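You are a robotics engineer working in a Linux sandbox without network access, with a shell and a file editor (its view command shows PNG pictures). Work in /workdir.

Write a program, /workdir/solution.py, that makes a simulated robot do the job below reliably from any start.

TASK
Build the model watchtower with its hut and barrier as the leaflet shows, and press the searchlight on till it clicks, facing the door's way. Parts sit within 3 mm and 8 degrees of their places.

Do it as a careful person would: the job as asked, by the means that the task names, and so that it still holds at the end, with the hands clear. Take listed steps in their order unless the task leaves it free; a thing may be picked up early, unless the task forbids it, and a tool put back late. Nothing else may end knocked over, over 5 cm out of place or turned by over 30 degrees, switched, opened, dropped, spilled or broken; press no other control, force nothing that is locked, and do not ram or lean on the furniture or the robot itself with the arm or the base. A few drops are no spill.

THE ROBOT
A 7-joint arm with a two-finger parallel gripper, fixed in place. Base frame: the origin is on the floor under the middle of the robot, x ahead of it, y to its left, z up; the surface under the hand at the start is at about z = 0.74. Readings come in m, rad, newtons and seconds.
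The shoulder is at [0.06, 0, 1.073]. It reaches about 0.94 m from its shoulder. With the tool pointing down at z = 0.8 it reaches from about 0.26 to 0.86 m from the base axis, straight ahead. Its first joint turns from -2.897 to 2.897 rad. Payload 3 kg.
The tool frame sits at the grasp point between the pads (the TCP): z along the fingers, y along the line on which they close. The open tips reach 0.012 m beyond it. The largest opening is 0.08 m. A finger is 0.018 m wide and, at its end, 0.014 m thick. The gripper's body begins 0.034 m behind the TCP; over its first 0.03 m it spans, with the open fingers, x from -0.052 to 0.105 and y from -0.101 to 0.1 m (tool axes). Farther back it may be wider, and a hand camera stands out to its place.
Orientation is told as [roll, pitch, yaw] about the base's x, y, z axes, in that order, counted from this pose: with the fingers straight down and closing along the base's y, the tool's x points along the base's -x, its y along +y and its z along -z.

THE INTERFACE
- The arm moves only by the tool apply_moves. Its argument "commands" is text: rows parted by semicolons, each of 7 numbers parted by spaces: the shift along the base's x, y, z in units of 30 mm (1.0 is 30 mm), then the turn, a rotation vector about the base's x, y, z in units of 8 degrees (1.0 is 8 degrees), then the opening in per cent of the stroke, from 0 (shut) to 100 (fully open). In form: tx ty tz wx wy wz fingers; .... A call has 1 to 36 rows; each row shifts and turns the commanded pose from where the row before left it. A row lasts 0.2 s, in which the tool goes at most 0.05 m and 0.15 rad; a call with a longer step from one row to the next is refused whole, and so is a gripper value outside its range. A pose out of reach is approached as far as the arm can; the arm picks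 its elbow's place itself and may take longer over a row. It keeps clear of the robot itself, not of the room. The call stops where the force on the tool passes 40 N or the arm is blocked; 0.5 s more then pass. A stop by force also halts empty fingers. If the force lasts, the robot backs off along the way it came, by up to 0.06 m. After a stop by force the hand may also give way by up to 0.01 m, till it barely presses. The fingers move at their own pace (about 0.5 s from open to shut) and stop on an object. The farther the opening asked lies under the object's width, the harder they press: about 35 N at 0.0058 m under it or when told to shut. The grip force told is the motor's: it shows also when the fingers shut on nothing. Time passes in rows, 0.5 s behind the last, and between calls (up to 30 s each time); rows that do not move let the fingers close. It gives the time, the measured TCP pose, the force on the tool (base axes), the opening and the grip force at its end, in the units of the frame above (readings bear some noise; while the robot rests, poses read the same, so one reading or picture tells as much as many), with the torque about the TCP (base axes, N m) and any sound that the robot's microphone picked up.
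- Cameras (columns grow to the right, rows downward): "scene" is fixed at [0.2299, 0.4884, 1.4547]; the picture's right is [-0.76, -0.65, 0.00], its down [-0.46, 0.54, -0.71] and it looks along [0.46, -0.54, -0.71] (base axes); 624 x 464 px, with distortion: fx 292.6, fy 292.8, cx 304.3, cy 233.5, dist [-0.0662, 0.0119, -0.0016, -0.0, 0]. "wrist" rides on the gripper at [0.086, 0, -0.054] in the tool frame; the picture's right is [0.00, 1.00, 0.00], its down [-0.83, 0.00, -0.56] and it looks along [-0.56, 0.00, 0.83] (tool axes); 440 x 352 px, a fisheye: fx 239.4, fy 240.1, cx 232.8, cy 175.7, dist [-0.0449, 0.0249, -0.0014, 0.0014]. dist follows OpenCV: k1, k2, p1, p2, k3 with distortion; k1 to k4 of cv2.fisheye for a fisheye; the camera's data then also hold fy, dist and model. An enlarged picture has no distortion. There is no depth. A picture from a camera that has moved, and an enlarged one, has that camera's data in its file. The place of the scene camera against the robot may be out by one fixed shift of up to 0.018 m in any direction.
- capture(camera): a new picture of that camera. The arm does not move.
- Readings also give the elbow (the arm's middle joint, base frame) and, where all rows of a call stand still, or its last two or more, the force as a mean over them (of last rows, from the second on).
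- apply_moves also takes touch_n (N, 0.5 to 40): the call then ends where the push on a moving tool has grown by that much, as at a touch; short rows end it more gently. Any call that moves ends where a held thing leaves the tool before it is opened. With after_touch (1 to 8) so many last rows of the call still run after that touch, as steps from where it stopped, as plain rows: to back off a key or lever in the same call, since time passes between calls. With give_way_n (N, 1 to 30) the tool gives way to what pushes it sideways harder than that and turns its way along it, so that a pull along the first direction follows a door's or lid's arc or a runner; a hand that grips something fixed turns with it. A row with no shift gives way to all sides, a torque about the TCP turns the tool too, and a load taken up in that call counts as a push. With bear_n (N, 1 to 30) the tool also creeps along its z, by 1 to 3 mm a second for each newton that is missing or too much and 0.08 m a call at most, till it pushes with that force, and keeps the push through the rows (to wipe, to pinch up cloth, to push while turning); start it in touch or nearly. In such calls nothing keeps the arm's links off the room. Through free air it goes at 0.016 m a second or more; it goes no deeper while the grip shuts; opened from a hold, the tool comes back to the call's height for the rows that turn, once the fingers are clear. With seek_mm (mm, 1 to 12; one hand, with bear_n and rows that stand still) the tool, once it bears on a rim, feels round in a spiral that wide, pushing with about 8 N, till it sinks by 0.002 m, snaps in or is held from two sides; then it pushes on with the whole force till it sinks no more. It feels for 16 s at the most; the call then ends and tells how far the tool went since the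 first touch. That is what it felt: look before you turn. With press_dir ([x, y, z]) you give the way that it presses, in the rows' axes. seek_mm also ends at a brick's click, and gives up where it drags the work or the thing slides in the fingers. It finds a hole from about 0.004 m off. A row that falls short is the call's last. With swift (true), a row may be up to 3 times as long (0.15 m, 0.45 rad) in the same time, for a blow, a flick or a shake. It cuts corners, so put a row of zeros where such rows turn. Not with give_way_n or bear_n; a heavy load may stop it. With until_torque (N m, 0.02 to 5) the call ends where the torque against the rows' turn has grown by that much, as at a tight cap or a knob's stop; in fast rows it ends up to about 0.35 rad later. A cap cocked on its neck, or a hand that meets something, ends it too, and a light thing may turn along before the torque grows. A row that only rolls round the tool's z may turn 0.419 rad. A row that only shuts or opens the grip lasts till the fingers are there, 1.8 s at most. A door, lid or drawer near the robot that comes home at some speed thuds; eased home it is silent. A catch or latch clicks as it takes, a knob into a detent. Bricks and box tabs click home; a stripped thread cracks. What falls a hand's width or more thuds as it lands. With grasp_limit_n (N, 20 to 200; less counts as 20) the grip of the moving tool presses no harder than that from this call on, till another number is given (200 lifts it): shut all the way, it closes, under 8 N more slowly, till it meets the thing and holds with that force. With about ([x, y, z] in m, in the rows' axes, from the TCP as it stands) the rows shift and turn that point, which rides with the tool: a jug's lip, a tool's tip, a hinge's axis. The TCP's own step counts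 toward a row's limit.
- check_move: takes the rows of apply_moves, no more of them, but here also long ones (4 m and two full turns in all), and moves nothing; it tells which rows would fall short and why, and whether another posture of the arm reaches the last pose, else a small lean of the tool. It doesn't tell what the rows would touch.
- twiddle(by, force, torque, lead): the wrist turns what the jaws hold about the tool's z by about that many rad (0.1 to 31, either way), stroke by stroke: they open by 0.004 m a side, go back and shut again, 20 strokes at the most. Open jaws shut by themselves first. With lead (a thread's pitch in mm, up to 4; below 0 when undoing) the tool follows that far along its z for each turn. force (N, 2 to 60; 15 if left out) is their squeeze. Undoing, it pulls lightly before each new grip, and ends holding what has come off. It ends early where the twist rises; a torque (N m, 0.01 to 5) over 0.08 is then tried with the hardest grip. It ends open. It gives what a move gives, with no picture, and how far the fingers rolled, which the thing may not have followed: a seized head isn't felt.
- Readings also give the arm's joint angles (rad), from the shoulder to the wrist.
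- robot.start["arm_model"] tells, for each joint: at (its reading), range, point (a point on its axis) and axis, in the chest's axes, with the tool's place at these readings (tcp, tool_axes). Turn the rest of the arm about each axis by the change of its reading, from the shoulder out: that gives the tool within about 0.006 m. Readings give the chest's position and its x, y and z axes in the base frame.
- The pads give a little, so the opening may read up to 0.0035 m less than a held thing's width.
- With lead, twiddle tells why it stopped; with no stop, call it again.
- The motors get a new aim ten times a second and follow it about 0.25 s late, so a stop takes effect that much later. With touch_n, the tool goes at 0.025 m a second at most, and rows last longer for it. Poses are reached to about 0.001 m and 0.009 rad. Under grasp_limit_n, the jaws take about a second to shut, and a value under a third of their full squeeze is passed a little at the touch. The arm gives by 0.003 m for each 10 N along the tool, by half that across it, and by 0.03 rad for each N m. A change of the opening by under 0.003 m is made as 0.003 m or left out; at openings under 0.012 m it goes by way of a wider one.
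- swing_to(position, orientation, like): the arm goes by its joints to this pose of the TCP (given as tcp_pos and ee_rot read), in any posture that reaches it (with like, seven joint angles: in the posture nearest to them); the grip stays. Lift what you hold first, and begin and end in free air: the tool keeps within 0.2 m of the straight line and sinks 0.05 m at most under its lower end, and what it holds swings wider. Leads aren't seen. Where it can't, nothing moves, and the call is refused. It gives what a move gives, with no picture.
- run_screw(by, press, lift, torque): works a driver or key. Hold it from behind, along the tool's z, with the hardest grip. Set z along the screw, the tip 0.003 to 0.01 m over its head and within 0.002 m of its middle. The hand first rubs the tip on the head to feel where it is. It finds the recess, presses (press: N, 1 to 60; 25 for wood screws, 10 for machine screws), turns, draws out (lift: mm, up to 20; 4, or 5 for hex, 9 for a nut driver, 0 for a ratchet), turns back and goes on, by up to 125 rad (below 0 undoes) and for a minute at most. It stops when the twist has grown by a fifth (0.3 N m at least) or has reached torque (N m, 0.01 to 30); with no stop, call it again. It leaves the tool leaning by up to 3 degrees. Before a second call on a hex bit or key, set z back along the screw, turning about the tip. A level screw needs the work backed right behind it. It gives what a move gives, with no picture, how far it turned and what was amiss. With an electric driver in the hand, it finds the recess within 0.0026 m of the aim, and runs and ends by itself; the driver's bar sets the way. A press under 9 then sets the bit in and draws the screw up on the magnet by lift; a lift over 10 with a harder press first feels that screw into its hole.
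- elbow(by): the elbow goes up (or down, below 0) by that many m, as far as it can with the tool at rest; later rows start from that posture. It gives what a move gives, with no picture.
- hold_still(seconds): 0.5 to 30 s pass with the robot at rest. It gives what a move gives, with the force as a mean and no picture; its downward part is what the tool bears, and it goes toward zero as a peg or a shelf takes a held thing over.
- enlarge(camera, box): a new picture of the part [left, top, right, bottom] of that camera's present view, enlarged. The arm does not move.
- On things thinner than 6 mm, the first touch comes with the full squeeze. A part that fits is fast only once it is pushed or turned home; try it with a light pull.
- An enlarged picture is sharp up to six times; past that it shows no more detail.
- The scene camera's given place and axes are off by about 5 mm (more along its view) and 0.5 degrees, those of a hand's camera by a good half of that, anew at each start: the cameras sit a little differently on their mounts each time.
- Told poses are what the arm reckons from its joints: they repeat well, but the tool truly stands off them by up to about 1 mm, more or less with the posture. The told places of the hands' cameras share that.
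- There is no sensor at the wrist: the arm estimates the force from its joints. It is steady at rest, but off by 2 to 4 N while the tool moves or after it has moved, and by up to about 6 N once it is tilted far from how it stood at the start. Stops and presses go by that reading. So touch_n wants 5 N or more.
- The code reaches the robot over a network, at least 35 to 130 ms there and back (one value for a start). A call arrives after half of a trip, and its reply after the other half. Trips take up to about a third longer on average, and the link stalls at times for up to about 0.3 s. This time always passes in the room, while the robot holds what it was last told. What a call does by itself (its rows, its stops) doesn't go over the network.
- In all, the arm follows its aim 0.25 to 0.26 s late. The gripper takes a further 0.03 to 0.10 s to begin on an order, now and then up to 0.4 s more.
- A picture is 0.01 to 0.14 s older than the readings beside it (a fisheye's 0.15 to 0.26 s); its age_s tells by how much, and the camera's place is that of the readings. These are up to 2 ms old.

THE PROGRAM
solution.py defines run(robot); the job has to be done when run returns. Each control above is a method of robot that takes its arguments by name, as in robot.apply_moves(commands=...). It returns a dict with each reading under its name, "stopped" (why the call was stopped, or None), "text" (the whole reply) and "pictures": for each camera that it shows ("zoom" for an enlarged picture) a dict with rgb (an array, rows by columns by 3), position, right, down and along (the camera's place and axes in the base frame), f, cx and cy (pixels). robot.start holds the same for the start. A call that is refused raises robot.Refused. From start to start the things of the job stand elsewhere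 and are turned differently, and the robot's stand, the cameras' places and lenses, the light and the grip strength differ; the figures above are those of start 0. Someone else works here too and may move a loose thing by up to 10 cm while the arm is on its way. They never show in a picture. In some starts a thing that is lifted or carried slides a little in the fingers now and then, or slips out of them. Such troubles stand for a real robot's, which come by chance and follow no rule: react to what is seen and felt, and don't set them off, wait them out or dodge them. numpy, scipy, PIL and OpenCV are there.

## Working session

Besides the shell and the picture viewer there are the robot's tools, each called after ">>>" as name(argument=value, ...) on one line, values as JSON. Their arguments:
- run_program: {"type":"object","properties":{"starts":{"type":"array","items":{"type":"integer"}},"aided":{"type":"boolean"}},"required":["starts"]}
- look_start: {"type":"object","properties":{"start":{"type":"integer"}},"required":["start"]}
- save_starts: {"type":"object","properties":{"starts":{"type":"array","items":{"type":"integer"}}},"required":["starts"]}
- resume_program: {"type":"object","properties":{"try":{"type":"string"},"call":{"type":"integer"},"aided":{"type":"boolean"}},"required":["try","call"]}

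Start 0 reads:
time: 0.0
tcp_pos: [0.4516, 0.1317, 1.0435]
ee_rot: [0.0, 0.002, -0.002]
contact_force: [0.0, 0.0, 0.0]
torque: [0.0, 0.0, 0.0]
gripper_width: 0.0801
gripper_force: 0.1
joint angles: [0.326, -0.375, -0.002, 2.539, 0.0, 0.979, 0.326]
elbow: [0.023, -0.0131, 1.397]
chest position: [0.0, -0.0, 1.073]
chest axes: [[1.0, -0.0002, 0.0], [0.0002, 1.0, 0.0], [0.0, 0.0, 1.0]]
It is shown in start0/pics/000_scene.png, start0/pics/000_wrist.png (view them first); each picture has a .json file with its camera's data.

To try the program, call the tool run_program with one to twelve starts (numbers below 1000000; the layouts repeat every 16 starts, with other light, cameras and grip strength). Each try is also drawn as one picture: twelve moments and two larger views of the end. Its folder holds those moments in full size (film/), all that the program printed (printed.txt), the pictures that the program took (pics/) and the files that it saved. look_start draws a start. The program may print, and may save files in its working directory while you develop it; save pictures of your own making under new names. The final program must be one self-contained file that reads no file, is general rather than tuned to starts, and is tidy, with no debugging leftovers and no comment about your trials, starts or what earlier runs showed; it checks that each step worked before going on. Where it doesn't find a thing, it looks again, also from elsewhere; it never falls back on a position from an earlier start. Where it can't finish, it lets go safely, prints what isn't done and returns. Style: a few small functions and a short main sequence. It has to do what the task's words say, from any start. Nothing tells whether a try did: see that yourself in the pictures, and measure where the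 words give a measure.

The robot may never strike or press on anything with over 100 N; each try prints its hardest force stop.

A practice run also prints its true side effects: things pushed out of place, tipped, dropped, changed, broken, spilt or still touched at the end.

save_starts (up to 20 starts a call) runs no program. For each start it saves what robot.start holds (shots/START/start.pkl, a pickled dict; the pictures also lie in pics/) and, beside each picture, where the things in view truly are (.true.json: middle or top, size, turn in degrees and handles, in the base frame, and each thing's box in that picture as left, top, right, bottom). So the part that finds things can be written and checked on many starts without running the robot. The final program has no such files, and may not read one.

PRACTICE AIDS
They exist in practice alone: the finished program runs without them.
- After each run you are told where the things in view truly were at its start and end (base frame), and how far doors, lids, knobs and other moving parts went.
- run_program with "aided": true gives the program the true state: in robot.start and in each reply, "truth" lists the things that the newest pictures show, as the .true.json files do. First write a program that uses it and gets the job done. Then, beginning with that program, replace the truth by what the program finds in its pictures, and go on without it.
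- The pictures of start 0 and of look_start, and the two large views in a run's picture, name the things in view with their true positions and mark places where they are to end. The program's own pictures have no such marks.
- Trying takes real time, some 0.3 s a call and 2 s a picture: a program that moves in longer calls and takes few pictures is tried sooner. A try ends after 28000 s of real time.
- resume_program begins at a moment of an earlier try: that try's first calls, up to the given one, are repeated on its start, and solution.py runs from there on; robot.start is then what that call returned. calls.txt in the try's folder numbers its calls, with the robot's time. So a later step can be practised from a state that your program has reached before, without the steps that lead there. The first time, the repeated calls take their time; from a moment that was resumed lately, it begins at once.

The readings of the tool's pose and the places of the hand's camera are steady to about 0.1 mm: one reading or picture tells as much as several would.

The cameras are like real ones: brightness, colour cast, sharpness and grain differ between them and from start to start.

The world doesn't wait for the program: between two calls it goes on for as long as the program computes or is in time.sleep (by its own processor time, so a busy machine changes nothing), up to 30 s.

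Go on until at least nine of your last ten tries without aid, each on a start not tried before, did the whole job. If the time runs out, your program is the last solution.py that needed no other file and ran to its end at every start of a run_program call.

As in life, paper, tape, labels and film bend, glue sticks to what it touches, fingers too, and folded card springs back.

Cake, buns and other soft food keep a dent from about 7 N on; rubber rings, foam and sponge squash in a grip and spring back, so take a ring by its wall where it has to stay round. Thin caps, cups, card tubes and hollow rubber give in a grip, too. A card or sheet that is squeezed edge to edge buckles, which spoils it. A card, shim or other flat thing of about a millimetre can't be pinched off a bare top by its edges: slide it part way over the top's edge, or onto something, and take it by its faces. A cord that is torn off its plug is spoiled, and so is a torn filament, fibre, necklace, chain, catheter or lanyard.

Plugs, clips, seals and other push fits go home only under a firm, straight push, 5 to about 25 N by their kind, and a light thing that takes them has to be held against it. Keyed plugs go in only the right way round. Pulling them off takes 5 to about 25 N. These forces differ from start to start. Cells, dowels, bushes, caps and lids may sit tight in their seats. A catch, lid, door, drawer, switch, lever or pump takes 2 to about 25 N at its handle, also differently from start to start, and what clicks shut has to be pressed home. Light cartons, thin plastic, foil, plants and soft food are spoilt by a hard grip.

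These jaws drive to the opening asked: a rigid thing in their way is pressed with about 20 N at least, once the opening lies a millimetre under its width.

```bash
cd /workdir; ls -laR . | head -50; cat start0/pics/*.json; nproc; free -g; python3 -c "import cv2,scipy,numpy,sys;print(cv2.__version__,scipy.__version__,numpy.__version__,sys.version)"
```

```text
.:
total 16
drwxr-xr-x  4 agent agent 4096 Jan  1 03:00 .
drwxr-xr-x 22 root  root  4096 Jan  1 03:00 ..
drwxr-xr-x  2 agent agent 4096 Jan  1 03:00 pics
drwxr-xr-x  3 agent agent 4096 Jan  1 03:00 start0

./pics:
total 8
drwxr-xr-x 2 agent agent 4096 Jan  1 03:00 .
drwxr-xr-x 4 agent agent 4096 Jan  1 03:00 ..

./start0:
total 12
drwxr-xr-x 3 agent agent 4096 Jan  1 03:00 .
drwxr-xr-x 4 agent agent 4096 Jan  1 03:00 ..
drwxr-xr-x 2 agent agent 4096 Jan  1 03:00 pics

./start0/pics:
total 652
drwxr-xr-x 2 agent agent   4096 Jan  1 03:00 .
drwxr-xr-x 3 agent agent   4096 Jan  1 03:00 ..
-rw-r--r-- 1 agent agent    276 Jan  1  1970 000_scene.json
-rw-r--r-- 1 agent agent 409738 Jan  1  1970 000_scene.png
-rw-r--r-- 1 agent agent    269 Jan  1  1970 000_wrist.json
-rw-r--r-- 1 agent agent 234462 Jan  1  1970 000_wrist.png
{"position": [0.2299, 0.4884, 1.4547], "right": [-0.7615, -0.6482, 0.0], "down": [-0.4583, 0.5385, -0.7071], "along": [0.4583, -0.5385, -0.7071], "f": 292.6, "cx": 304.3, "cy": 233.5, "fy": 292.8, "dist": [-0.0662, 0.0119, -0.0016, -0.0, 0], "model": "radial", "age_s": 0.062}{"position": [0.3665, 0.1323, 1.0988], "right": [0.0007, 1.0, 0.0009], "down": [0.828, -0.0011, 0.5606], "along": [0.5606, 0.0004, -0.828], "f": 239.4, "cx": 232.8, "cy": 175.7, "fy": 240.1, "dist": [-0.0449, 0.0249, -0.0014, 0.0014], "model": "fisheye", "age_s": 0.25}2
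               total        used        free      shared  buff/cache   available
Mem:               3           0           3           0           0           3
Swap:              0           0           0
4.12.0 1.16.1 2.3.5 3.13.15 (main, Aug  5 2026, 12:25:43) [GCC 15.3.0]
```

View /workdir/start0/pics/000_scene.png

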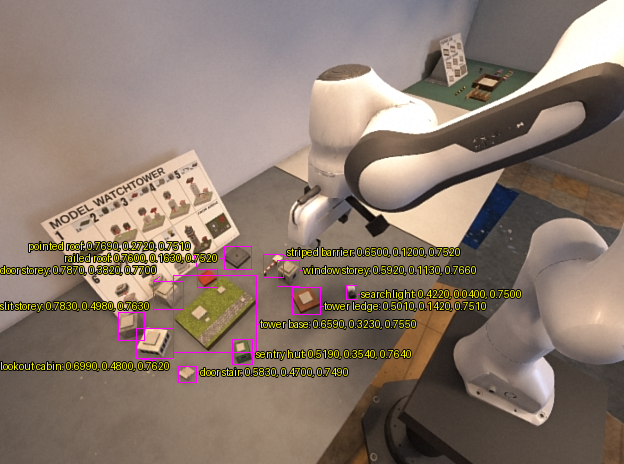

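View /workdir/start0/pics/000_wrist.png

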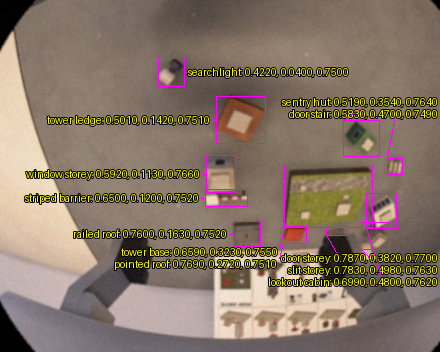

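>>> save_starts(starts=[0,1,2,3,4,5,6,7,8,9,10,11,12,13,14,15])

```text
shots/0: start.pkl, pics/000_scene.true.json, pics/000_wrist.true.json
shots/1: start.pkl, pics/000_scene.true.json, pics/000_wrist.true.json
shots/2: start.pkl, pics/000_scene.true.json, pics/000_wrist.true.json
shots/3: start.pkl, pics/000_scene.true.json, pics/000_wrist.true.json
shots/4: start.pkl, pics/000_scene.true.json, pics/000_wrist.true.json
shots/5: start.pkl, pics/000_scene.true.json, pics/000_wrist.true.json
shots/6: start.pkl, pics/000_scene.true.json, pics/000_wrist.true.json
shots/7: start.pkl, pics/000_scene.true.json, pics/000_wrist.true.json
shots/8: start.pkl, pics/000_scene.true.json, pics/000_wrist.true.json
shots/9: start.pkl, pics/000_scene.true.json, pics/000_wrist.true.json
shots/10: start.pkl, pics/000_scene.true.json, pics/000_wrist.true.json
shots/11: start.pkl, pics/000_scene.true.json, pics/000_wrist.true.json
shots/12: start.pkl, pics/000_scene.true.json, pics/000_wrist.true.json
shots/13: start.pkl, pics/000_scene.true.json, pics/000_wrist.true.json
shots/14: start.pkl, pics/000_scene.true.json, pics/000_wrist.true.json
shots/15: start.pkl, pics/000_scene.true.json, pics/000_wrist.true.json
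```

```bash
cd /workdir; ls shots/0 shots/0/pics; cat shots/0/pics/000_scene.true.json; echo; python3 -c "
import pickle
s=pickle.load(open('shots/0/start.pkl','rb'))
for k,v in s.items():
    if k=='pictures':
        for c,p in v.items(): print(c,{a:(b if a!='rgb' else b.shape) for a,b in p.items()})
    else: print(k,v)
"
```

```text
shots/0:
pics
start.pkl

shots/0/pics:
000_scene.json
000_scene.png
000_scene.true.json
000_wrist.json
000_wrist.png
000_wrist.true.json
{"time_s": 0.0, "things": [{"name": "tower base", "centre": [0.659, 0.323, 0.755], "size": [0.17, 0.13, 0.03], "yaw": -87.0, "tilt": 0, "foot_top_z": [0.74, 0.77], "box": [173, 275, 256, 352]}, {"name": "door storey", "centre": [0.787, 0.382, 0.77], "size": [0.044, 0.044, 0.06], "yaw": 105.0, "tilt": 0, "foot_top_z": [0.74, 0.8], "box": [153, 281, 183, 309]}, {"name": "slit storey", "centre": [0.783, 0.498, 0.763], "size": [0.044, 0.044, 0.046], "yaw": -30.0, "tilt": 0, "foot_top_z": [0.74, 0.786], "box": [118, 312, 144, 340]}, {"name": "window storey", "centre": [0.592, 0.113, 0.766], "size": [0.044, 0.044, 0.053], "yaw": -86.0, "tilt": 0, "foot_top_z": [0.74, 0.793], "box": [277, 260, 299, 286]}, {"name": "tower ledge", "centre": [0.501, 0.142, 0.751], "size": [0.058, 0.058, 0.022], "yaw": -23.0, "tilt": 0, "foot_top_z": [0.74, 0.762], "box": [292, 287, 320, 314]}, {"name": "lookout cabin", "centre": [0.699, 0.48, 0.762], "size": [0.054, 0.054, 0.044], "yaw": 34.0, "tilt": 0, "foot_top_z": [0.74, 0.784], "box": [136, 328, 173, 358]}, {"name": "railed roof", "centre": [0.76, 0.163, 0.752], "size": [0.058, 0.058, 0.024], "yaw": -86.0, "tilt": 0, "foot_top_z": [0.74, 0.764], "box": [224, 246, 251, 269]}, {"name": "door stair", "centre": [0.583, 0.47, 0.749], "size": [0.024, 0.024, 0.018], "yaw": 14.0, "tilt":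 0, "foot_top_z": [0.74, 0.758], "box": [178, 366, 196, 382]}, {"name": "sentry hut", "centre": [0.519, 0.354, 0.764], "size": [0.034, 0.034, 0.049], "yaw": 60.0, "tilt": 0, "foot_top_z": [0.74, 0.789], "box": [232, 339, 252, 364]}, {"name": "pointed roof", "centre": [0.769, 0.272, 0.751], "size": [0.042, 0.042, 0.023], "yaw": 83.0, "tilt": 0, "foot_top_z": [0.74, 0.763], "box": [197, 269, 217, 287]}, {"name": "striped barrier", "centre": [0.65, 0.12, 0.752], "size": [0.076, 0.022, 0.024], "yaw": -86.0, "tilt": 0, "foot_top_z": [0.74, 0.764], "box": [263, 254, 283, 277]}, {"name": "searchlight", "centre": [0.422, 0.04, 0.75], "size": [0.02, 0.023, 0.038], "yaw": -114.0, "tilt": 90, "foot_top_z": [0.74, 0.76], "box": [346, 285, 357, 299]}]}
stopped None
text time: 0.0
tcp_pos: [0.4516, 0.1317, 1.0435]
ee_rot: [0.0, 0.002, -0.002]
contact_force: [0.0, 0.0, 0.0]
torque: [0.0, 0.0, 0.0]
gripper_width: 0.0801
gripper_force: 0.1
joint angles: [0.326, -0.375, -0.002, 2.539, 0.0, 0.979, 0.326]
elbow: [0.023, -0.0131, 1.397]
chest position: [0.0, -0.0, 1.073]
chest axes: [[1.0, -0.0002, 0.0], [0.0002, 1.0, 0.0], [0.0, 0.0, 1.0]]
time 0.0
tcp_pos [0.4516, 0.1317, 1.0435]
ee_rot [0.0, 0.002, -0.002]
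contact_force [0.0, 0.0, 0.0]
torque [0.0, 0.0, 0.0]
gripper_width 0.0801
gripper_force 0.1
joint angles [0.326, -0.375, -0.002, 2.539, 0.0, 0.979, 0.326]
elbow [0.023, -0.0131, 1.397]
chest position [0.0, -0.0, 1.073]
chest axes [[1.0, -0.0002, 0.0], [0.0002, 1.0, 0.0], [0.0, 0.0, 1.0]]
scene {'position': array([0.2299, 0.4884, 1.4547]), 'right': array([-0.7615, -0.6482,  0.    ]), 'down': array([-0.4583,  0.5385, -0.7071]), 'along': array([ 0.4583, -0.5385, -0.7071]), 'f': 292.6, 'cx': 304.3, 'cy': 233.5, 'fy': 292.8, 'dist': array([-0.0662,  0.0119, -0.0016, -0.    ,  0.    ]), 'model': 'radial', 'age_s': 0.062, 'rgb': (464, 624, 3)}
wrist {'position': array([0.3665, 0.1323, 1.0988]), 'right': array([7.e-04, 1.e+00, 9.e-04]), 'down': array([ 0.828 , -0.0011,  0.5606]), 'along': array([ 5.606e-01,  4.000e-04, -8.280e-01]), 'f': 239.4, 'cx': 232.8, 'cy': 175.7, 'fy': 240.1, 'dist': array([-0.0449,  0.0249, -0.0014,  0.0014]), 'model': 'fisheye', 'age_s': 0.25, 'rgb': (352, 440, 3)}
arm_model {'at': [0.32638, -0.37577, -0.00192, 2.53998, -0.00087, 0.97878, 0.32725], 'range': [[-2.86234, 2.86234], [-1.72788, 1.72788], [-2.86234, 2.86234], [0.10472, 3.03687], [-2.86234, 2.86234], [-0.57596, 3.12414], [-3.64774, 2.07694]], 'point': [[0.06, 0.0, 0.0], [0.06, 0.0, 0.0], [-0.0498, -0.0372, 0.294], [0.0229, -0.0127, 0.3242], [0.3683, 0.1037, 0.1779], [0.3683, 0.1037, 0.1779], [0.4516, 0.1317, 0.0707]], 'axis': [[0.0, 0.0, 1.0], [-0.3207, 0.9472, 0.0], [-0.3475, -0.1177, 0.9303], [-0.319, 0.9478, 0.0007], [0.7856, 0.2648, -0.5593], [-0.3194, 0.9476, 0.0], [-0.0014, -0.0005, -1.0]], 'slides': [False, False, False, False, False, False, False], 'tcp': [0.4514, 0.1317, -0.0293], 'tool_axes': [[-1.0, 0.002, 0.0014], [0.002, 1.0, -0.0005], [-0.0014, -0.0005, -1.0]]}
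```

```bash
cd /workdir; mkdir -p tmp; python3 -c "
import pickle,cv2,numpy as np
ims=[]
for i in range(16):
    s=pickle.load(open(f'shots/{i}/start.pkl','rb'))
    ims.append(s['pictures']['scene']['rgb'][:,:,::-1])
    print(i,s['tcp_pos'],s['ee_rot'],ims[-1].shape,s['pictures']['wrist']['rgb'].shape,s['pictures']['scene']['position'],s['pictures']['scene']['along'],s['pictures']['scene']['f'],s['pictures']['wrist']['f'],s['pictures']['wrist']['model'],s['pictures']['wrist']['position'])
for k in range(4):
    a=[cv2.resize(x,(624,464)) for x in ims[4*k:4*k+4]]
    cv2.imwrite(f'tmp/sc{k}.png',np.vstack([np.hstack(a[:2]),np.hstack(a[2:])]))
"
```

```text
0 [0.4516, 0.1317, 1.0435] [0.0, 0.002, -0.002] (464, 624, 3) (352, 440, 3) [0.2299 0.4884 1.4547] [ 0.4583 -0.5385 -0.7071] 292.6 239.4 fisheye [0.3665 0.1323 1.0988]
1 [0.3468, -0.1601, 1.0442] [0.0, 0.0, 0.0] (464, 624, 3) (352, 440, 3) [ 0.4068 -0.4971  1.4488] [ 0.3187  0.1373 -0.9379] 300.7 239.4 fisheye [ 0.2599 -0.1608  1.0991]
2 [0.3602, 0.3247, 1.0259] [0.0, 0.0, 0.0] (464, 624, 3) (352, 440, 3) [ 0.2304 -0.4912  1.4533] [ 0.4852  0.4071 -0.7739] 281.0 239.4 fisheye [0.2742 0.3259 1.0809]
3 [0.5138, -0.0178, 0.9843] [0.0, 0.0, 0.0] (464, 624, 3) (352, 440, 3) [0.4021 0.4879 1.2923] [ 0.0967 -0.5612 -0.822 ] 276.4 239.4 fisheye [ 0.427  -0.0187  1.0393]
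4 [0.191, 0.3534, 1.0041] [-0.001, 0.0, 0.0] (464, 624, 3) (352, 440, 3) [0.3952 0.4979 1.4481] [-0.2215 -0.0979 -0.9702] 287.1 239.4 fisheye [0.1056 0.3533 1.0586]
5 [0.3967, 0.0959, 1.0878] [0.0, 0.0, 0.0] (464, 624, 3) (352, 440, 3) [0.3964 0.4915 1.4495] [-0.1643 -0.392  -0.9052] 317.1 239.4 fisheye [0.3101 0.0966 1.1426]
6 [0.3868, 0.3303, 1.0213] [-0.002, -0.001, 0.003] (464, 624, 3) (352, 440, 3) [ 0.0655 -0.6366  1.462 ] [ 0.7169  0.6186 -0.3215] 305.5 239.4 fisheye [0.2996 0.3297 1.0761]
7 [0.4173, 0.3584, 1.0771] [0.0, 0.0, -0.002] (464, 624, 3) (352, 440, 3) [0.0628 0.4854 1.2996] [ 0.5935 -0.6771 -0.4351] 309.8 239.4 fisheye [0.3303 0.3583 1.1321]
8 [0.3628, -0.1896, 1.0883] [0.0, 0.0, 0.0] (464, 624, 3) (352, 440, 3) [0.2284 0.4881 1.4531] [ 0.3863 -0.5516 -0.7393] 322.4 239.4 fisheye [ 0.2772 -0.1903  1.1432]
9 [0.4008, 0.2847, 0.9844] [0.0, 0.0, 0.0] (464, 624, 3) (352, 440, 3) [ 0.0559 -0.4844  1.2954] [ 0.2731  0.7242 -0.6332] 343.3 239.4 fisheye [0.3142 0.2853 1.0393]
10 [0.4349, -0.0911, 0.9953] [0.0, -0.002, 0.0] (464, 624, 3) (352, 440, 3) [0.2304 0.6348 1.2977] [ 0.4815 -0.7036 -0.5226] 275.6 239.4 fisheye [ 0.3492 -0.0912  1.0501]
11 [0.4247, 0.2358, 1.0166] [0.002, 0.0, 0.001] (464, 624, 3) (352, 440, 3) [ 0.0624 -0.4852  1.4594] [ 0.5763  0.6856 -0.4447] 278.8 239.4 fisheye [0.3379 0.2362 1.0717]
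12 [0.382, -0.1485, 1.0346] [0.001, -0.001, 0.0] (464, 624, 3) (352, 440, 3) [0.4003 0.6339 1.2947] [ 0.0119 -0.7487 -0.6628] 298.7 239.4 fisheye [ 0.2962 -0.1479  1.0892]
13 [0.4348, 0.2158, 1.021] [0.0, 0.0, 0.0] (464, 624, 3) (352, 440, 3) [0.227  0.6465 1.4499] [ 0.3215 -0.1645 -0.9325] 319.4 239.4 fisheye [0.3477 0.2154 1.0757]
14 [0.467, 0.0853, 1.0464] [0.0, 0.001, 0.0] (464, 624, 3) (352, 440, 3) [0.2336 0.6458 1.4529] [ 0.6327 -0.1954 -0.7493] 298.4 239.4 fisheye [0.382  0.0862 1.1016]
15 [0.5411, -0.1182, 1.0824] [0.0, 0.002, 0.0] (464, 624, 3) (352, 440, 3) [0.2318 0.6377 1.2958] [ 0.5481 -0.569  -0.613 ] 273.9 239.4 fisheye [ 0.4541 -0.1178  1.1374]
```

View /workdir/tmp/sc0.png

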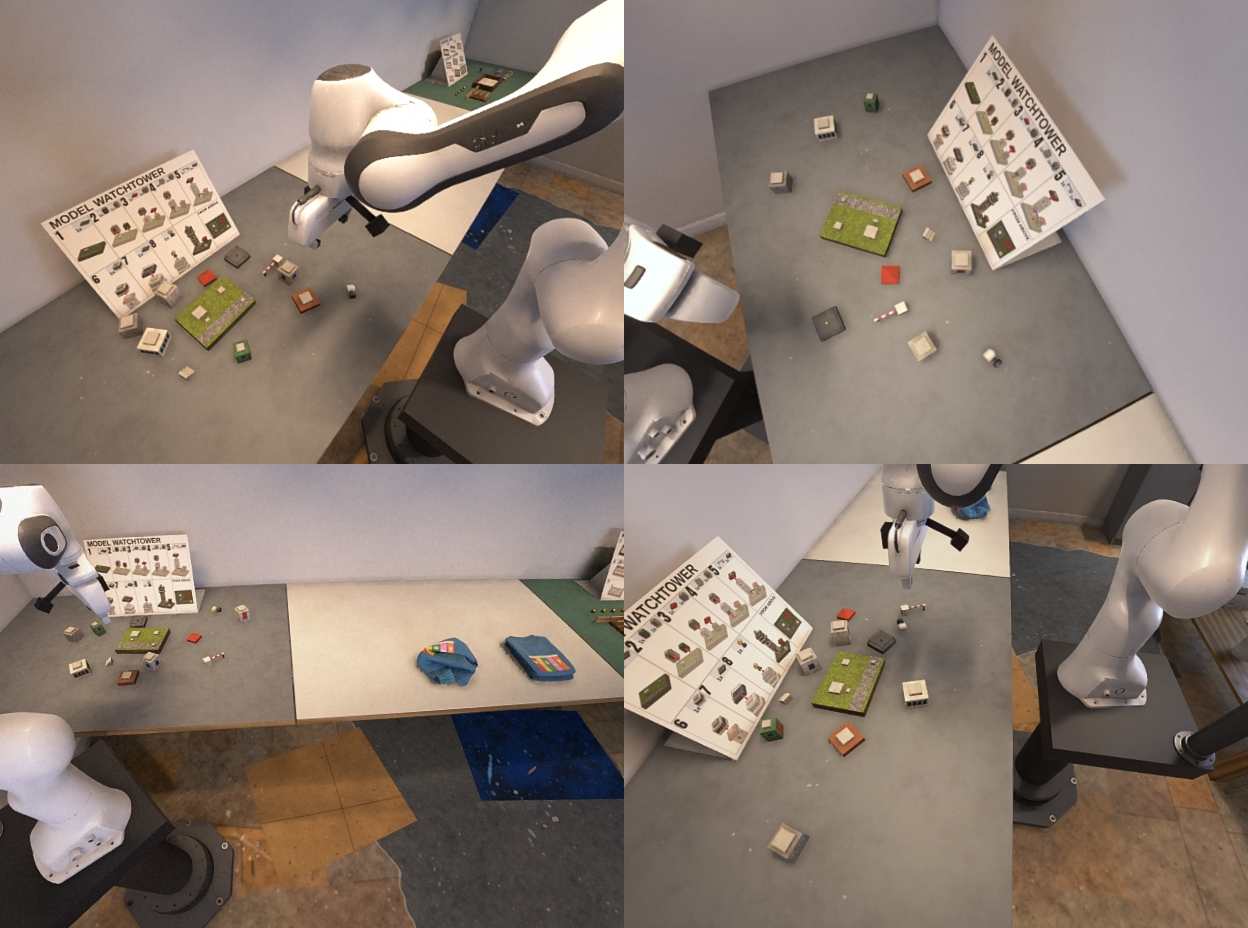

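View /workdir/tmp/sc1.png

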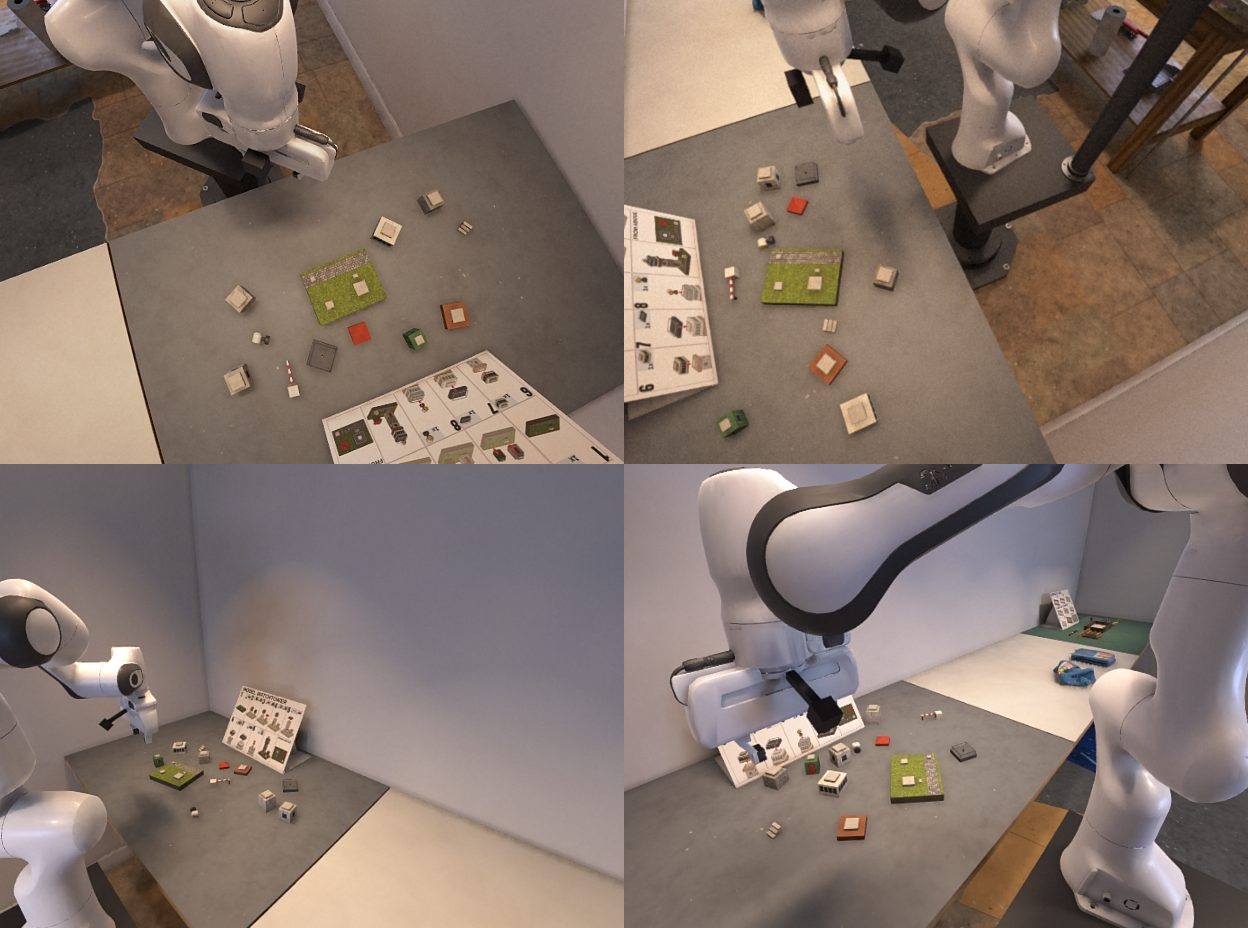

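View /workdir/tmp/sc2.png

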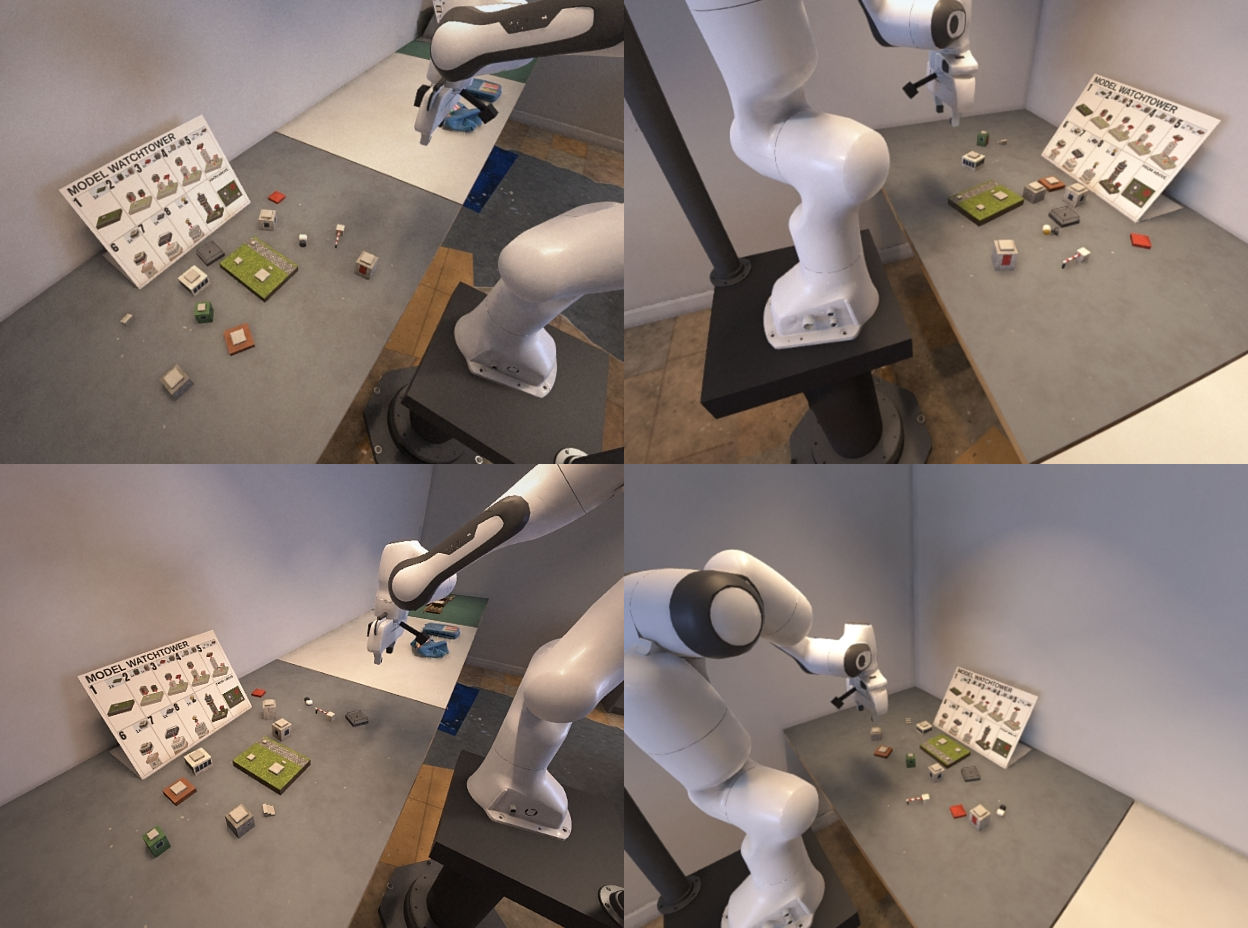

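View /workdir/tmp/sc3.png

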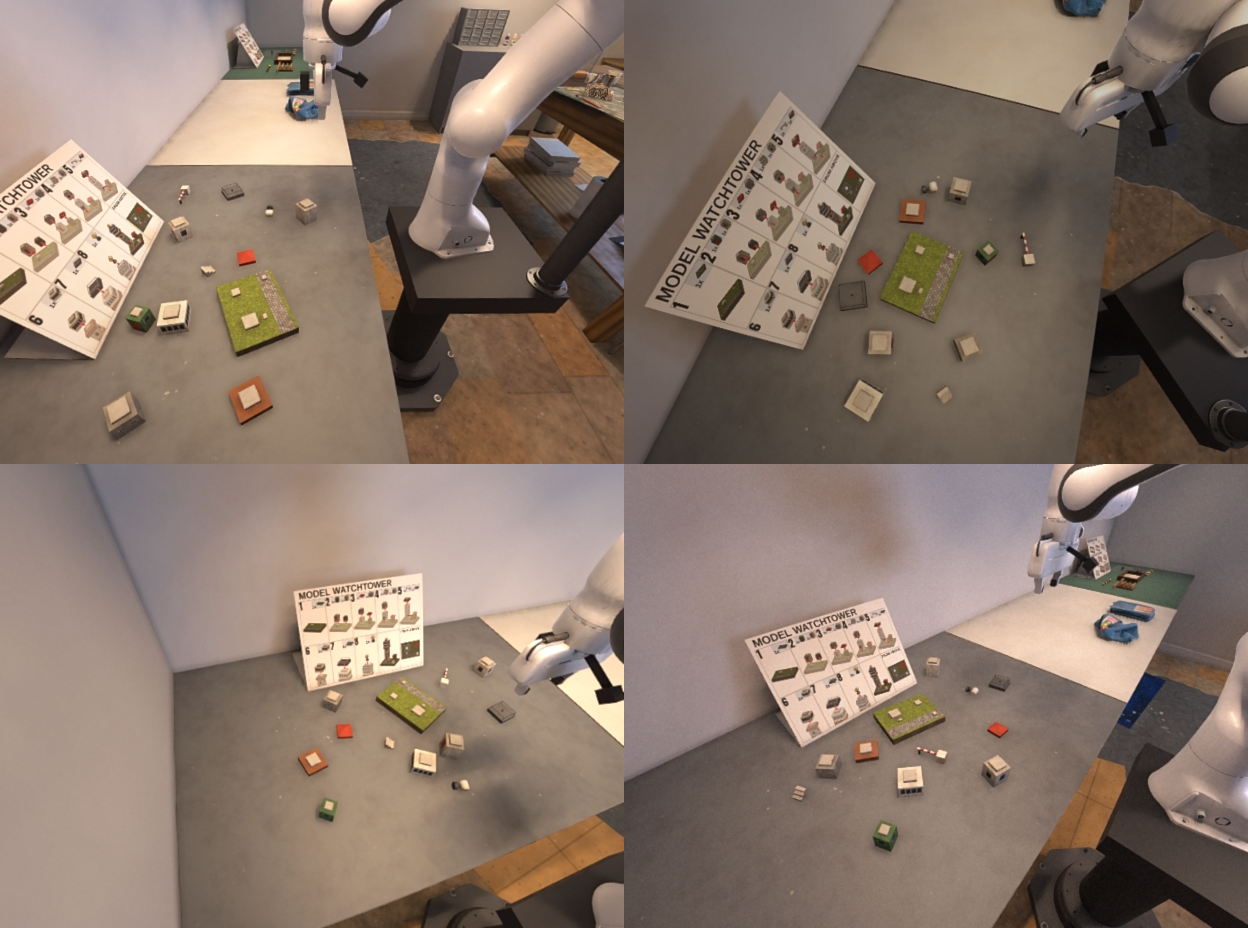

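```bash
cd /workdir; python3 -c "
import json
for i in range(16):
    T={}
    for c in ['scene','wrist']:
        for t in json.load(open(f'shots/{i}/pics/000_{c}.true.json'))['things']: T[t['name']]=t
    print('---',i)
    for n,t in T.items(): print('  ',n,t['centre'],t['size'],t['yaw'],t['tilt'],t['foot_top_z'][0],{k:v for k,v in t.items() if k not in ('name','centre','size','yaw','tilt','foot_top_z','box')} or '')
"
```

```text
--- 0
   tower base [0.659, 0.323, 0.755] [0.17, 0.13, 0.03] -87.0 0 0.74 
   door storey [0.787, 0.382, 0.77] [0.044, 0.044, 0.06] 105.0 0 0.74 
   slit storey [0.783, 0.498, 0.763] [0.044, 0.044, 0.046] -30.0 0 0.74 
   window storey [0.592, 0.113, 0.766] [0.044, 0.044, 0.053] -86.0 0 0.74 
   tower ledge [0.501, 0.142, 0.751] [0.058, 0.058, 0.022] -23.0 0 0.74 
   lookout cabin [0.699, 0.48, 0.762] [0.054, 0.054, 0.044] 34.0 0 0.74 
   railed roof [0.76, 0.163, 0.752] [0.058, 0.058, 0.024] -86.0 0 0.74 
   door stair [0.583, 0.47, 0.749] [0.024, 0.024, 0.018] 14.0 0 0.74 
   sentry hut [0.519, 0.354, 0.764] [0.034, 0.034, 0.049] 60.0 0 0.74 
   pointed roof [0.769, 0.272, 0.751] [0.042, 0.042, 0.023] 83.0 0 0.74 
   striped barrier [0.65, 0.12, 0.752] [0.076, 0.022, 0.024] -86.0 0 0.74 
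   searchlight [0.422, 0.04, 0.75] [0.02, 0.023, 0.038] -114.0 90 0.74 
--- 1
   tower base [0.6, -0.221, 0.755] [0.17, 0.13, 0.03] 97.0 0 0.74 
   door storey [0.598, -0.484, 0.77] [0.044, 0.044, 0.06] -69.0 0 0.74 
   slit storey [0.615, 0.026, 0.763] [0.044, 0.044, 0.046] -62.0 0 0.74 
   window storey [0.396, -0.476, 0.766] [0.044, 0.044, 0.053] 55.0 0 0.74 
   tower ledge [0.773, -0.295, 0.751] [0.058, 0.058, 0.022] -127.0 0 0.74 
   lookout cabin [0.814, 0.006, 0.762] [0.054, 0.054, 0.044] -55.0 0 0.74 
   railed roof [0.356, -0.264, 0.752] [0.058, 0.058, 0.024] 141.0 0 0.74 
   door stair [0.639, -0.387, 0.749] [0.024, 0.024, 0.018] -2.0 0 0.74 
   sentry hut [0.945, -0.072, 0.764] [0.034, 0.034, 0.049] 104.0 0 0.74 
   pointed roof [0.512, -0.342, 0.751] [0.042, 0.042, 0.023] -156.0 0 0.74 
   striped barrier [0.431, -0.382, 0.752] [0.076, 0.022, 0.024] -42.0 0 0.74 
   searchlight [0.433, -0.624, 0.75] [0.02, 0.023, 0.038] -7.0 90 0.74 
--- 2
   tower base [0.476, 0.517, 0.755] [0.17, 0.13, 0.03] -50.0 0 0.74 
   door storey [0.824, 0.329, 0.77] [0.044, 0.044, 0.06] -14.0 0 0.74 
   slit storey [0.305, 0.764, 0.763] [0.044, 0.044, 0.046] 115.0 0 0.74 
   window storey [0.432, 0.366, 0.766] [0.044, 0.044, 0.053] -159.0 0 0.74 
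   tower ledge [0.34, 0.381, 0.751] [0.058, 0.058, 0.022] 47.0 0 0.74 
   lookout cabin [0.243, 0.538, 0.762] [0.054, 0.054, 0.044] 165.0 0 0.74 
   railed roof [0.524, 0.646, 0.752] [0.058, 0.058, 0.024] 138.0 0 0.74 
   door stair [0.329, 0.51, 0.749] [0.024, 0.024, 0.018] -121.0 0 0.74 
   sentry hut [0.387, 0.717, 0.764] [0.034, 0.034, 0.049] 96.0 0 0.74 
   pointed roof [0.616, 0.382, 0.751] [0.042, 0.042, 0.023] 111.0 0 0.74 
   striped barrier [0.592, 0.219, 0.752] [0.076, 0.022, 0.024] 164.0 0 0.74 
   searchlight [0.79, 0.463, 0.75] [0.02, 0.023, 0.038] 51.0 90 0.74 
--- 3
   tower base [0.652, 0.12, 0.755] [0.17, 0.13, 0.03] -92.0 0 0.74 
   door storey [0.727, -0.03, 0.77] [0.044, 0.044, 0.06] -70.0 0 0.74 
   slit storey [0.645, 0.487, 0.763] [0.044, 0.044, 0.046] -103.0 0 0.74 
   window storey [0.777, 0.083, 0.766] [0.044, 0.044, 0.053] 44.0 0 0.74 
   tower ledge [0.613, 0.269, 0.751] [0.058, 0.058, 0.022] -36.0 0 0.74 
   lookout cabin [0.484, 0.136, 0.762] [0.054, 0.054, 0.044] -71.0 0 0.74 
   railed roof [0.613, -0.032, 0.752] [0.058, 0.058, 0.024] -26.0 0 0.74 
   door stair [0.798, 0.192, 0.749] [0.024, 0.024, 0.018] 71.0 0 0.74 
   sentry hut [0.779, 0.283, 0.764] [0.034, 0.034, 0.049] -66.0 0 0.74 
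   pointed roof [0.755, -0.134, 0.751] [0.042, 0.042, 0.023] -11.0 0 0.74 
   striped barrier [0.552, -0.186, 0.752] [0.076, 0.022, 0.024] 26.0 0 0.74 
   searchlight [0.573, -0.109, 0.75] [0.02, 0.023, 0.038] 45.0 90 0.74 
--- 4
   tower base [0.308, 0.567, 0.755] [0.17, 0.13, 0.03] -44.0 0 0.74 
   door storey [0.433, 0.36, 0.77] [0.044, 0.044, 0.06] 74.0 0 0.74 
   slit storey [0.019, 0.696, 0.763] [0.044, 0.044, 0.046] 137.0 0 0.74 
   window storey [0.592, 0.432, 0.766] [0.044, 0.044, 0.053] 139.0 0 0.74 
   tower ledge [0.264, 0.844, 0.751] [0.058, 0.058, 0.022] 122.0 0 0.74 
   lookout cabin [0.143, 0.615, 0.762] [0.054, 0.054, 0.044] -93.0 0 0.74 
   railed roof [0.474, 0.584, 0.752] [0.058, 0.058, 0.024] 97.0 0 0.74 
   door stair [0.046, 0.803, 0.749] [0.024, 0.024, 0.018] 76.0 0 0.74 
   sentry hut [0.354, 0.765, 0.764] [0.034, 0.034, 0.049] 139.0 0 0.74 
   pointed roof [0.393, 0.645, 0.751] [0.042, 0.042, 0.023] -136.0 0 0.74 
   striped barrier [0.545, 0.537, 0.752] [0.076, 0.022, 0.024] 37.0 0 0.74 
   searchlight [0.496, 0.439, 0.75] [0.02, 0.023, 0.038] -151.0 90 0.74 
--- 5
   tower base [0.598, 0.182, 0.755] [0.17, 0.13, 0.03] -24.0 0 0.74 
   door storey [0.661, -0.003, 0.77] [0.044, 0.044, 0.06] 12.0 0 0.74 
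   slit storey [0.423, 0.261, 0.763] [0.044, 0.044, 0.046] -128.0 0 0.74 
   window storey [0.618, -0.113, 0.766] [0.044, 0.044, 0.053] -104.0 0 0.74 
   tower ledge [0.598, 0.387, 0.751] [0.058, 0.058, 0.022] -57.0 0 0.74 
   lookout cabin [0.563, 0.498, 0.762] [0.054, 0.054, 0.044] 91.0 0 0.74 
   railed roof [0.524, -0.099, 0.752] [0.058, 0.058, 0.024] 80.0 0 0.74 
   door stair [0.572, 0.313, 0.749] [0.024, 0.024, 0.018] -117.0 0 0.74 
   sentry hut [0.801, 0.426, 0.764] [0.034, 0.034, 0.049] 103.0 0 0.74 
   pointed roof [0.57, -0.013, 0.751] [0.042, 0.042, 0.023] 52.0 0 0.74 
   striped barrier [0.759, 0.137, 0.752] [0.076, 0.022, 0.024] -96.0 0 0.74 
   searchlight [0.665, 0.06, 0.75] [0.02, 0.023, 0.038] -73.0 90 0.74 
--- 6
   tower base [0.532, 0.447, 0.755] [0.17, 0.13, 0.03] 105.0 0 0.74 
   door storey [0.65, 0.035, 0.77] [0.044, 0.044, 0.06] 173.0 0 0.74 
   slit storey [0.676, 0.47, 0.763] [0.044, 0.044, 0.046] 56.0 0 0.74 
   window storey [0.659, -0.054, 0.766] [0.044, 0.044, 0.053] 13.0 0 0.74 
   tower ledge [0.74, 0.281, 0.751] [0.058, 0.058, 0.022] -62.0 0 0.74 
   lookout cabin [0.648, 0.635, 0.762] [0.054, 0.054, 0.044] 143.0 0 0.74 
   railed roof [0.788, 0.055, 0.752] [0.058, 0.058, 0.024] 137.0 0 0.74 
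   door stair [0.723, 0.569, 0.749] [0.024, 0.024, 0.018] -100.0 0 0.74 
   sentry hut [0.523, 0.591, 0.764] [0.034, 0.034, 0.049] 82.0 0 0.74 
   pointed roof [0.709, 0.372, 0.751] [0.042, 0.042, 0.023] -121.0 0 0.74 
   striped barrier [0.62, 0.268, 0.752] [0.076, 0.022, 0.024] 146.0 0 0.74 
   searchlight [0.458, 0.191, 0.75] [0.02, 0.023, 0.038] 177.0 90 0.74 
--- 7
   tower base [0.516, 0.029, 0.755] [0.17, 0.13, 0.03] -43.0 0 0.74 
   door storey [0.84, -0.1, 0.77] [0.044, 0.044, 0.06] 132.0 0 0.74 
   slit storey [0.779, 0.286, 0.763] [0.044, 0.044, 0.046] 112.0 0 0.74 
   window storey [0.731, 0.116, 0.766] [0.044, 0.044, 0.053] -4.0 0 0.74 
   tower ledge [0.505, 0.243, 0.751] [0.058, 0.058, 0.022] 135.0 0 0.74 
   lookout cabin [0.647, 0.196, 0.762] [0.054, 0.054, 0.044] -151.0 0 0.74 
   railed roof [0.485, -0.147, 0.752] [0.058, 0.058, 0.024] 68.0 0 0.74 
   door stair [0.623, 0.366, 0.749] [0.024, 0.024, 0.018] -171.0 0 0.74 
   sentry hut [0.754, 0.191, 0.764] [0.034, 0.034, 0.049] -127.0 0 0.74 
   pointed roof [0.716, -0.032, 0.751] [0.042, 0.042, 0.023] 132.0 0 0.74 
   striped barrier [0.699, -0.249, 0.752] [0.076, 0.022, 0.024] -125.0 0 0.74 
   searchlight [0.744, 0.05, 0.75] [0.02, 0.023, 0.038] -101.0 90 0.74 
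--- 8
   tower base [0.624, 0.146, 0.755] [0.17, 0.13, 0.03] -4.0 0 0.74 
   door storey [0.388, -0.013, 0.77] [0.044, 0.044, 0.06] -176.0 0 0.74 
   slit storey [0.564, 0.476, 0.763] [0.044, 0.044, 0.046] -6.0 0 0.74 
   window storey [0.71, 0.004, 0.766] [0.044, 0.044, 0.053] 119.0 0 0.74 
   tower ledge [0.529, 0.327, 0.751] [0.058, 0.058, 0.022] 59.0 0 0.74 
   lookout cabin [0.727, 0.281, 0.762] [0.054, 0.054, 0.044] -3.0 0 0.74 
   railed roof [0.768, 0.188, 0.752] [0.058, 0.058, 0.024] -12.0 0 0.74 
   door stair [0.785, 0.452, 0.749] [0.024, 0.024, 0.018] 96.0 0 0.74 
   sentry hut [0.636, 0.33, 0.764] [0.034, 0.034, 0.049] 42.0 0 0.74 
   pointed roof [0.766, -0.108, 0.751] [0.042, 0.042, 0.023] 88.0 0 0.74 
   striped barrier [0.507, -0.07, 0.752] [0.076, 0.022, 0.024] -70.0 0 0.74 
   searchlight [0.584, -0.001, 0.75] [0.02, 0.023, 0.038] -129.0 90 0.74 
--- 9
   tower base [0.495, 0.209, 0.755] [0.17, 0.13, 0.03] -165.0 0 0.74 
   door storey [0.418, -0.017, 0.77] [0.044, 0.044, 0.06] -19.0 0 0.74 
   slit storey [0.639, 0.188, 0.763] [0.044, 0.044, 0.046] 102.0 0 0.74 
   window storey [0.739, 0.131, 0.766] [0.044, 0.044, 0.053] -78.0 0 0.74 
   tower ledge [0.732, 0.228, 0.751] [0.058, 0.058, 0.022] -88.0 0 0.74 
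   lookout cabin [0.563, 0.424, 0.762] [0.054, 0.054, 0.044] 27.0 0 0.74 
   railed roof [0.658, 0.072, 0.752] [0.058, 0.058, 0.024] 180.0 0 0.74 
   door stair [0.743, 0.542, 0.749] [0.024, 0.024, 0.018] -175.0 0 0.74 
   sentry hut [0.673, 0.564, 0.764] [0.034, 0.034, 0.049] 41.0 0 0.74 
   pointed roof [0.779, -0.076, 0.751] [0.042, 0.042, 0.023] 52.0 0 0.74 
   striped barrier [0.572, -0.073, 0.752] [0.076, 0.022, 0.024] 9.0 0 0.74 
   searchlight [0.587, 0.037, 0.75] [0.02, 0.023, 0.038] 72.0 90 0.74 
--- 10
   tower base [0.594, 0.236, 0.755] [0.17, 0.13, 0.03] -1.0 0 0.74 
   door storey [0.751, 0.059, 0.77] [0.044, 0.044, 0.06] 43.0 0 0.74 
   slit storey [0.532, 0.418, 0.763] [0.044, 0.044, 0.046] -10.0 0 0.74 
   window storey [0.651, 0.117, 0.766] [0.044, 0.044, 0.053] -11.0 0 0.74 
   tower ledge [0.721, 0.441, 0.751] [0.058, 0.058, 0.022] -94.0 0 0.74 
   lookout cabin [0.756, 0.353, 0.762] [0.054, 0.054, 0.044] 80.0 0 0.74 
   railed roof [0.492, -0.088, 0.752] [0.058, 0.058, 0.024] 145.0 0 0.74 
   door stair [0.504, 0.355, 0.749] [0.024, 0.024, 0.018] -41.0 0 0.74 
   sentry hut [0.635, 0.553, 0.764] [0.034, 0.034, 0.049] 173.0 0 0.74 
   pointed roof [0.885, -0.031, 0.751] [0.042, 0.042, 0.023] -167.0 0 0.74 
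   striped barrier [0.595, -0.045, 0.752] [0.076, 0.022, 0.024] 175.0 0 0.74 
   searchlight [0.685, -0.083, 0.75] [0.02, 0.023, 0.038] 69.0 90 0.74 
--- 11
   tower base [0.729, 0.183, 0.755] [0.17, 0.13, 0.03] -90.0 0 0.74 
   door storey [0.565, -0.144, 0.77] [0.044, 0.044, 0.06] -94.0 0 0.74 
   slit storey [0.563, 0.452, 0.763] [0.044, 0.044, 0.046] 146.0 0 0.74 
   window storey [0.599, 0.092, 0.766] [0.044, 0.044, 0.053] -8.0 0 0.74 
   tower ledge [0.528, 0.339, 0.751] [0.058, 0.058, 0.022] -58.0 0 0.74 
   lookout cabin [0.76, 0.355, 0.762] [0.054, 0.054, 0.044] -94.0 0 0.74 
   railed roof [0.704, 0.017, 0.752] [0.058, 0.058, 0.024] -120.0 0 0.74 
   door stair [0.751, 0.467, 0.749] [0.024, 0.024, 0.018] -28.0 0 0.74 
   sentry hut [0.572, 0.209, 0.764] [0.034, 0.034, 0.049] -122.0 0 0.74 
   pointed roof [0.547, -0.073, 0.751] [0.042, 0.042, 0.023] -114.0 0 0.74 
   striped barrier [0.473, 0.041, 0.752] [0.076, 0.022, 0.024] -29.0 0 0.74 
   searchlight [0.651, -0.164, 0.75] [0.02, 0.023, 0.038] 127.0 90 0.74 
--- 12
   tower base [0.522, 0.255, 0.755] [0.17, 0.13, 0.03] -64.0 0 0.74 
   door storey [0.418, -0.065, 0.77] [0.044, 0.044, 0.06] -52.0 0 0.74 
   slit storey [0.708, 0.475, 0.763] [0.044, 0.044, 0.046] -140.0 0 0.74 
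   window storey [0.761, 0.014, 0.766] [0.044, 0.044, 0.053] -140.0 0 0.74 
   tower ledge [0.506, 0.437, 0.751] [0.058, 0.058, 0.022] -59.0 0 0.74 
   lookout cabin [0.685, 0.287, 0.762] [0.054, 0.054, 0.044] -79.0 0 0.74 
   railed roof [0.661, -0.191, 0.752] [0.058, 0.058, 0.024] 33.0 0 0.74 
   door stair [0.653, 0.146, 0.749] [0.024, 0.024, 0.018] -41.0 0 0.74 
   sentry hut [0.754, 0.294, 0.764] [0.034, 0.034, 0.049] 167.0 0 0.74 
   pointed roof [0.568, 0.1, 0.751] [0.042, 0.042, 0.023] -71.0 0 0.74 
   striped barrier [0.819, -0.169, 0.752] [0.076, 0.022, 0.024] -88.0 0 0.74 
   searchlight [0.528, -0.087, 0.75] [0.02, 0.023, 0.038] 20.0 90 0.74 
--- 13
   tower base [0.397, 0.583, 0.755] [0.17, 0.13, 0.03] -50.0 0 0.74 
   door storey [0.305, 0.722, 0.77] [0.044, 0.044, 0.06] -27.0 0 0.74 
   slit storey [0.22, 0.569, 0.763] [0.044, 0.044, 0.046] 84.0 0 0.74 
   window storey [0.54, 0.41, 0.766] [0.044, 0.044, 0.053] -42.0 0 0.74 
   tower ledge [0.551, 0.533, 0.751] [0.058, 0.058, 0.022] 58.0 0 0.74 
   lookout cabin [0.224, 0.796, 0.762] [0.054, 0.054, 0.044] 124.0 0 0.74 
   railed roof [0.428, 0.741, 0.752] [0.058, 0.058, 0.024] -108.0 0 0.74 
   door stair [0.16, 0.653, 0.749] [0.024, 0.024, 0.018] -82.0 0 0.74 
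   sentry hut [0.375, 0.433, 0.764] [0.034, 0.034, 0.049] -78.0 0 0.74 
   pointed roof [0.482, 0.675, 0.751] [0.042, 0.042, 0.023] 13.0 0 0.74 
   striped barrier [0.344, 0.345, 0.752] [0.076, 0.022, 0.024] 158.0 0 0.74 
   searchlight [0.588, 0.467, 0.75] [0.02, 0.023, 0.038] -175.0 90 0.74 
--- 14
   tower base [0.693, 0.151, 0.755] [0.17, 0.13, 0.03] 25.0 0 0.74 
   door storey [0.519, 0.132, 0.77] [0.044, 0.044, 0.06] 149.0 0 0.74 
   slit storey [0.763, 0.38, 0.763] [0.044, 0.044, 0.046] -136.0 0 0.74 
   window storey [0.757, -0.17, 0.766] [0.044, 0.044, 0.053] 106.0 0 0.74 
   tower ledge [0.593, 0.496, 0.751] [0.058, 0.058, 0.022] -168.0 0 0.74 
   lookout cabin [0.5, 0.228, 0.762] [0.054, 0.054, 0.044] -123.0 0 0.74 
   railed roof [0.584, -0.104, 0.752] [0.058, 0.058, 0.024] 8.0 0 0.74 
   door stair [0.585, 0.278, 0.749] [0.024, 0.024, 0.018] -30.0 0 0.74 
   sentry hut [0.458, 0.503, 0.764] [0.034, 0.034, 0.049] 54.0 0 0.74 
   pointed roof [0.661, 0.381, 0.751] [0.042, 0.042, 0.023] 166.0 0 0.74 
   striped barrier [0.759, -0.015, 0.752] [0.076, 0.022, 0.024] 139.0 0 0.74 
   searchlight [0.42, 0.164, 0.75] [0.02, 0.023, 0.038] -180.0 90 0.74 
--- 15
   tower base [0.707, 0.252, 0.755] [0.17, 0.13, 0.03] -103.0 0 0.74 
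   door storey [0.826, 0.021, 0.77] [0.044, 0.044, 0.06] 124.0 0 0.74 
   slit storey [0.708, 0.512, 0.763] [0.044, 0.044, 0.046] 42.0 0 0.74 
   window storey [0.412, 0.25, 0.766] [0.044, 0.044, 0.053] -105.0 0 0.74 
   tower ledge [0.692, 0.415, 0.751] [0.058, 0.058, 0.022] 57.0 0 0.74 
   lookout cabin [0.537, 0.405, 0.762] [0.054, 0.054, 0.044] -130.0 0 0.74 
   railed roof [0.61, -0.083, 0.752] [0.058, 0.058, 0.024] 102.0 0 0.74 
   door stair [0.697, 0.597, 0.749] [0.024, 0.024, 0.018] -154.0 0 0.74 
   sentry hut [0.479, 0.523, 0.764] [0.034, 0.034, 0.049] 115.0 0 0.74 
   pointed roof [0.492, 0.113, 0.751] [0.042, 0.042, 0.023] 178.0 0 0.74 
   striped barrier [0.562, 0.309, 0.752] [0.076, 0.022, 0.024] -157.0 0 0.74 
   searchlight [0.652, 0.018, 0.75] [0.02, 0.023, 0.038] 121.0 90 0.74 
```

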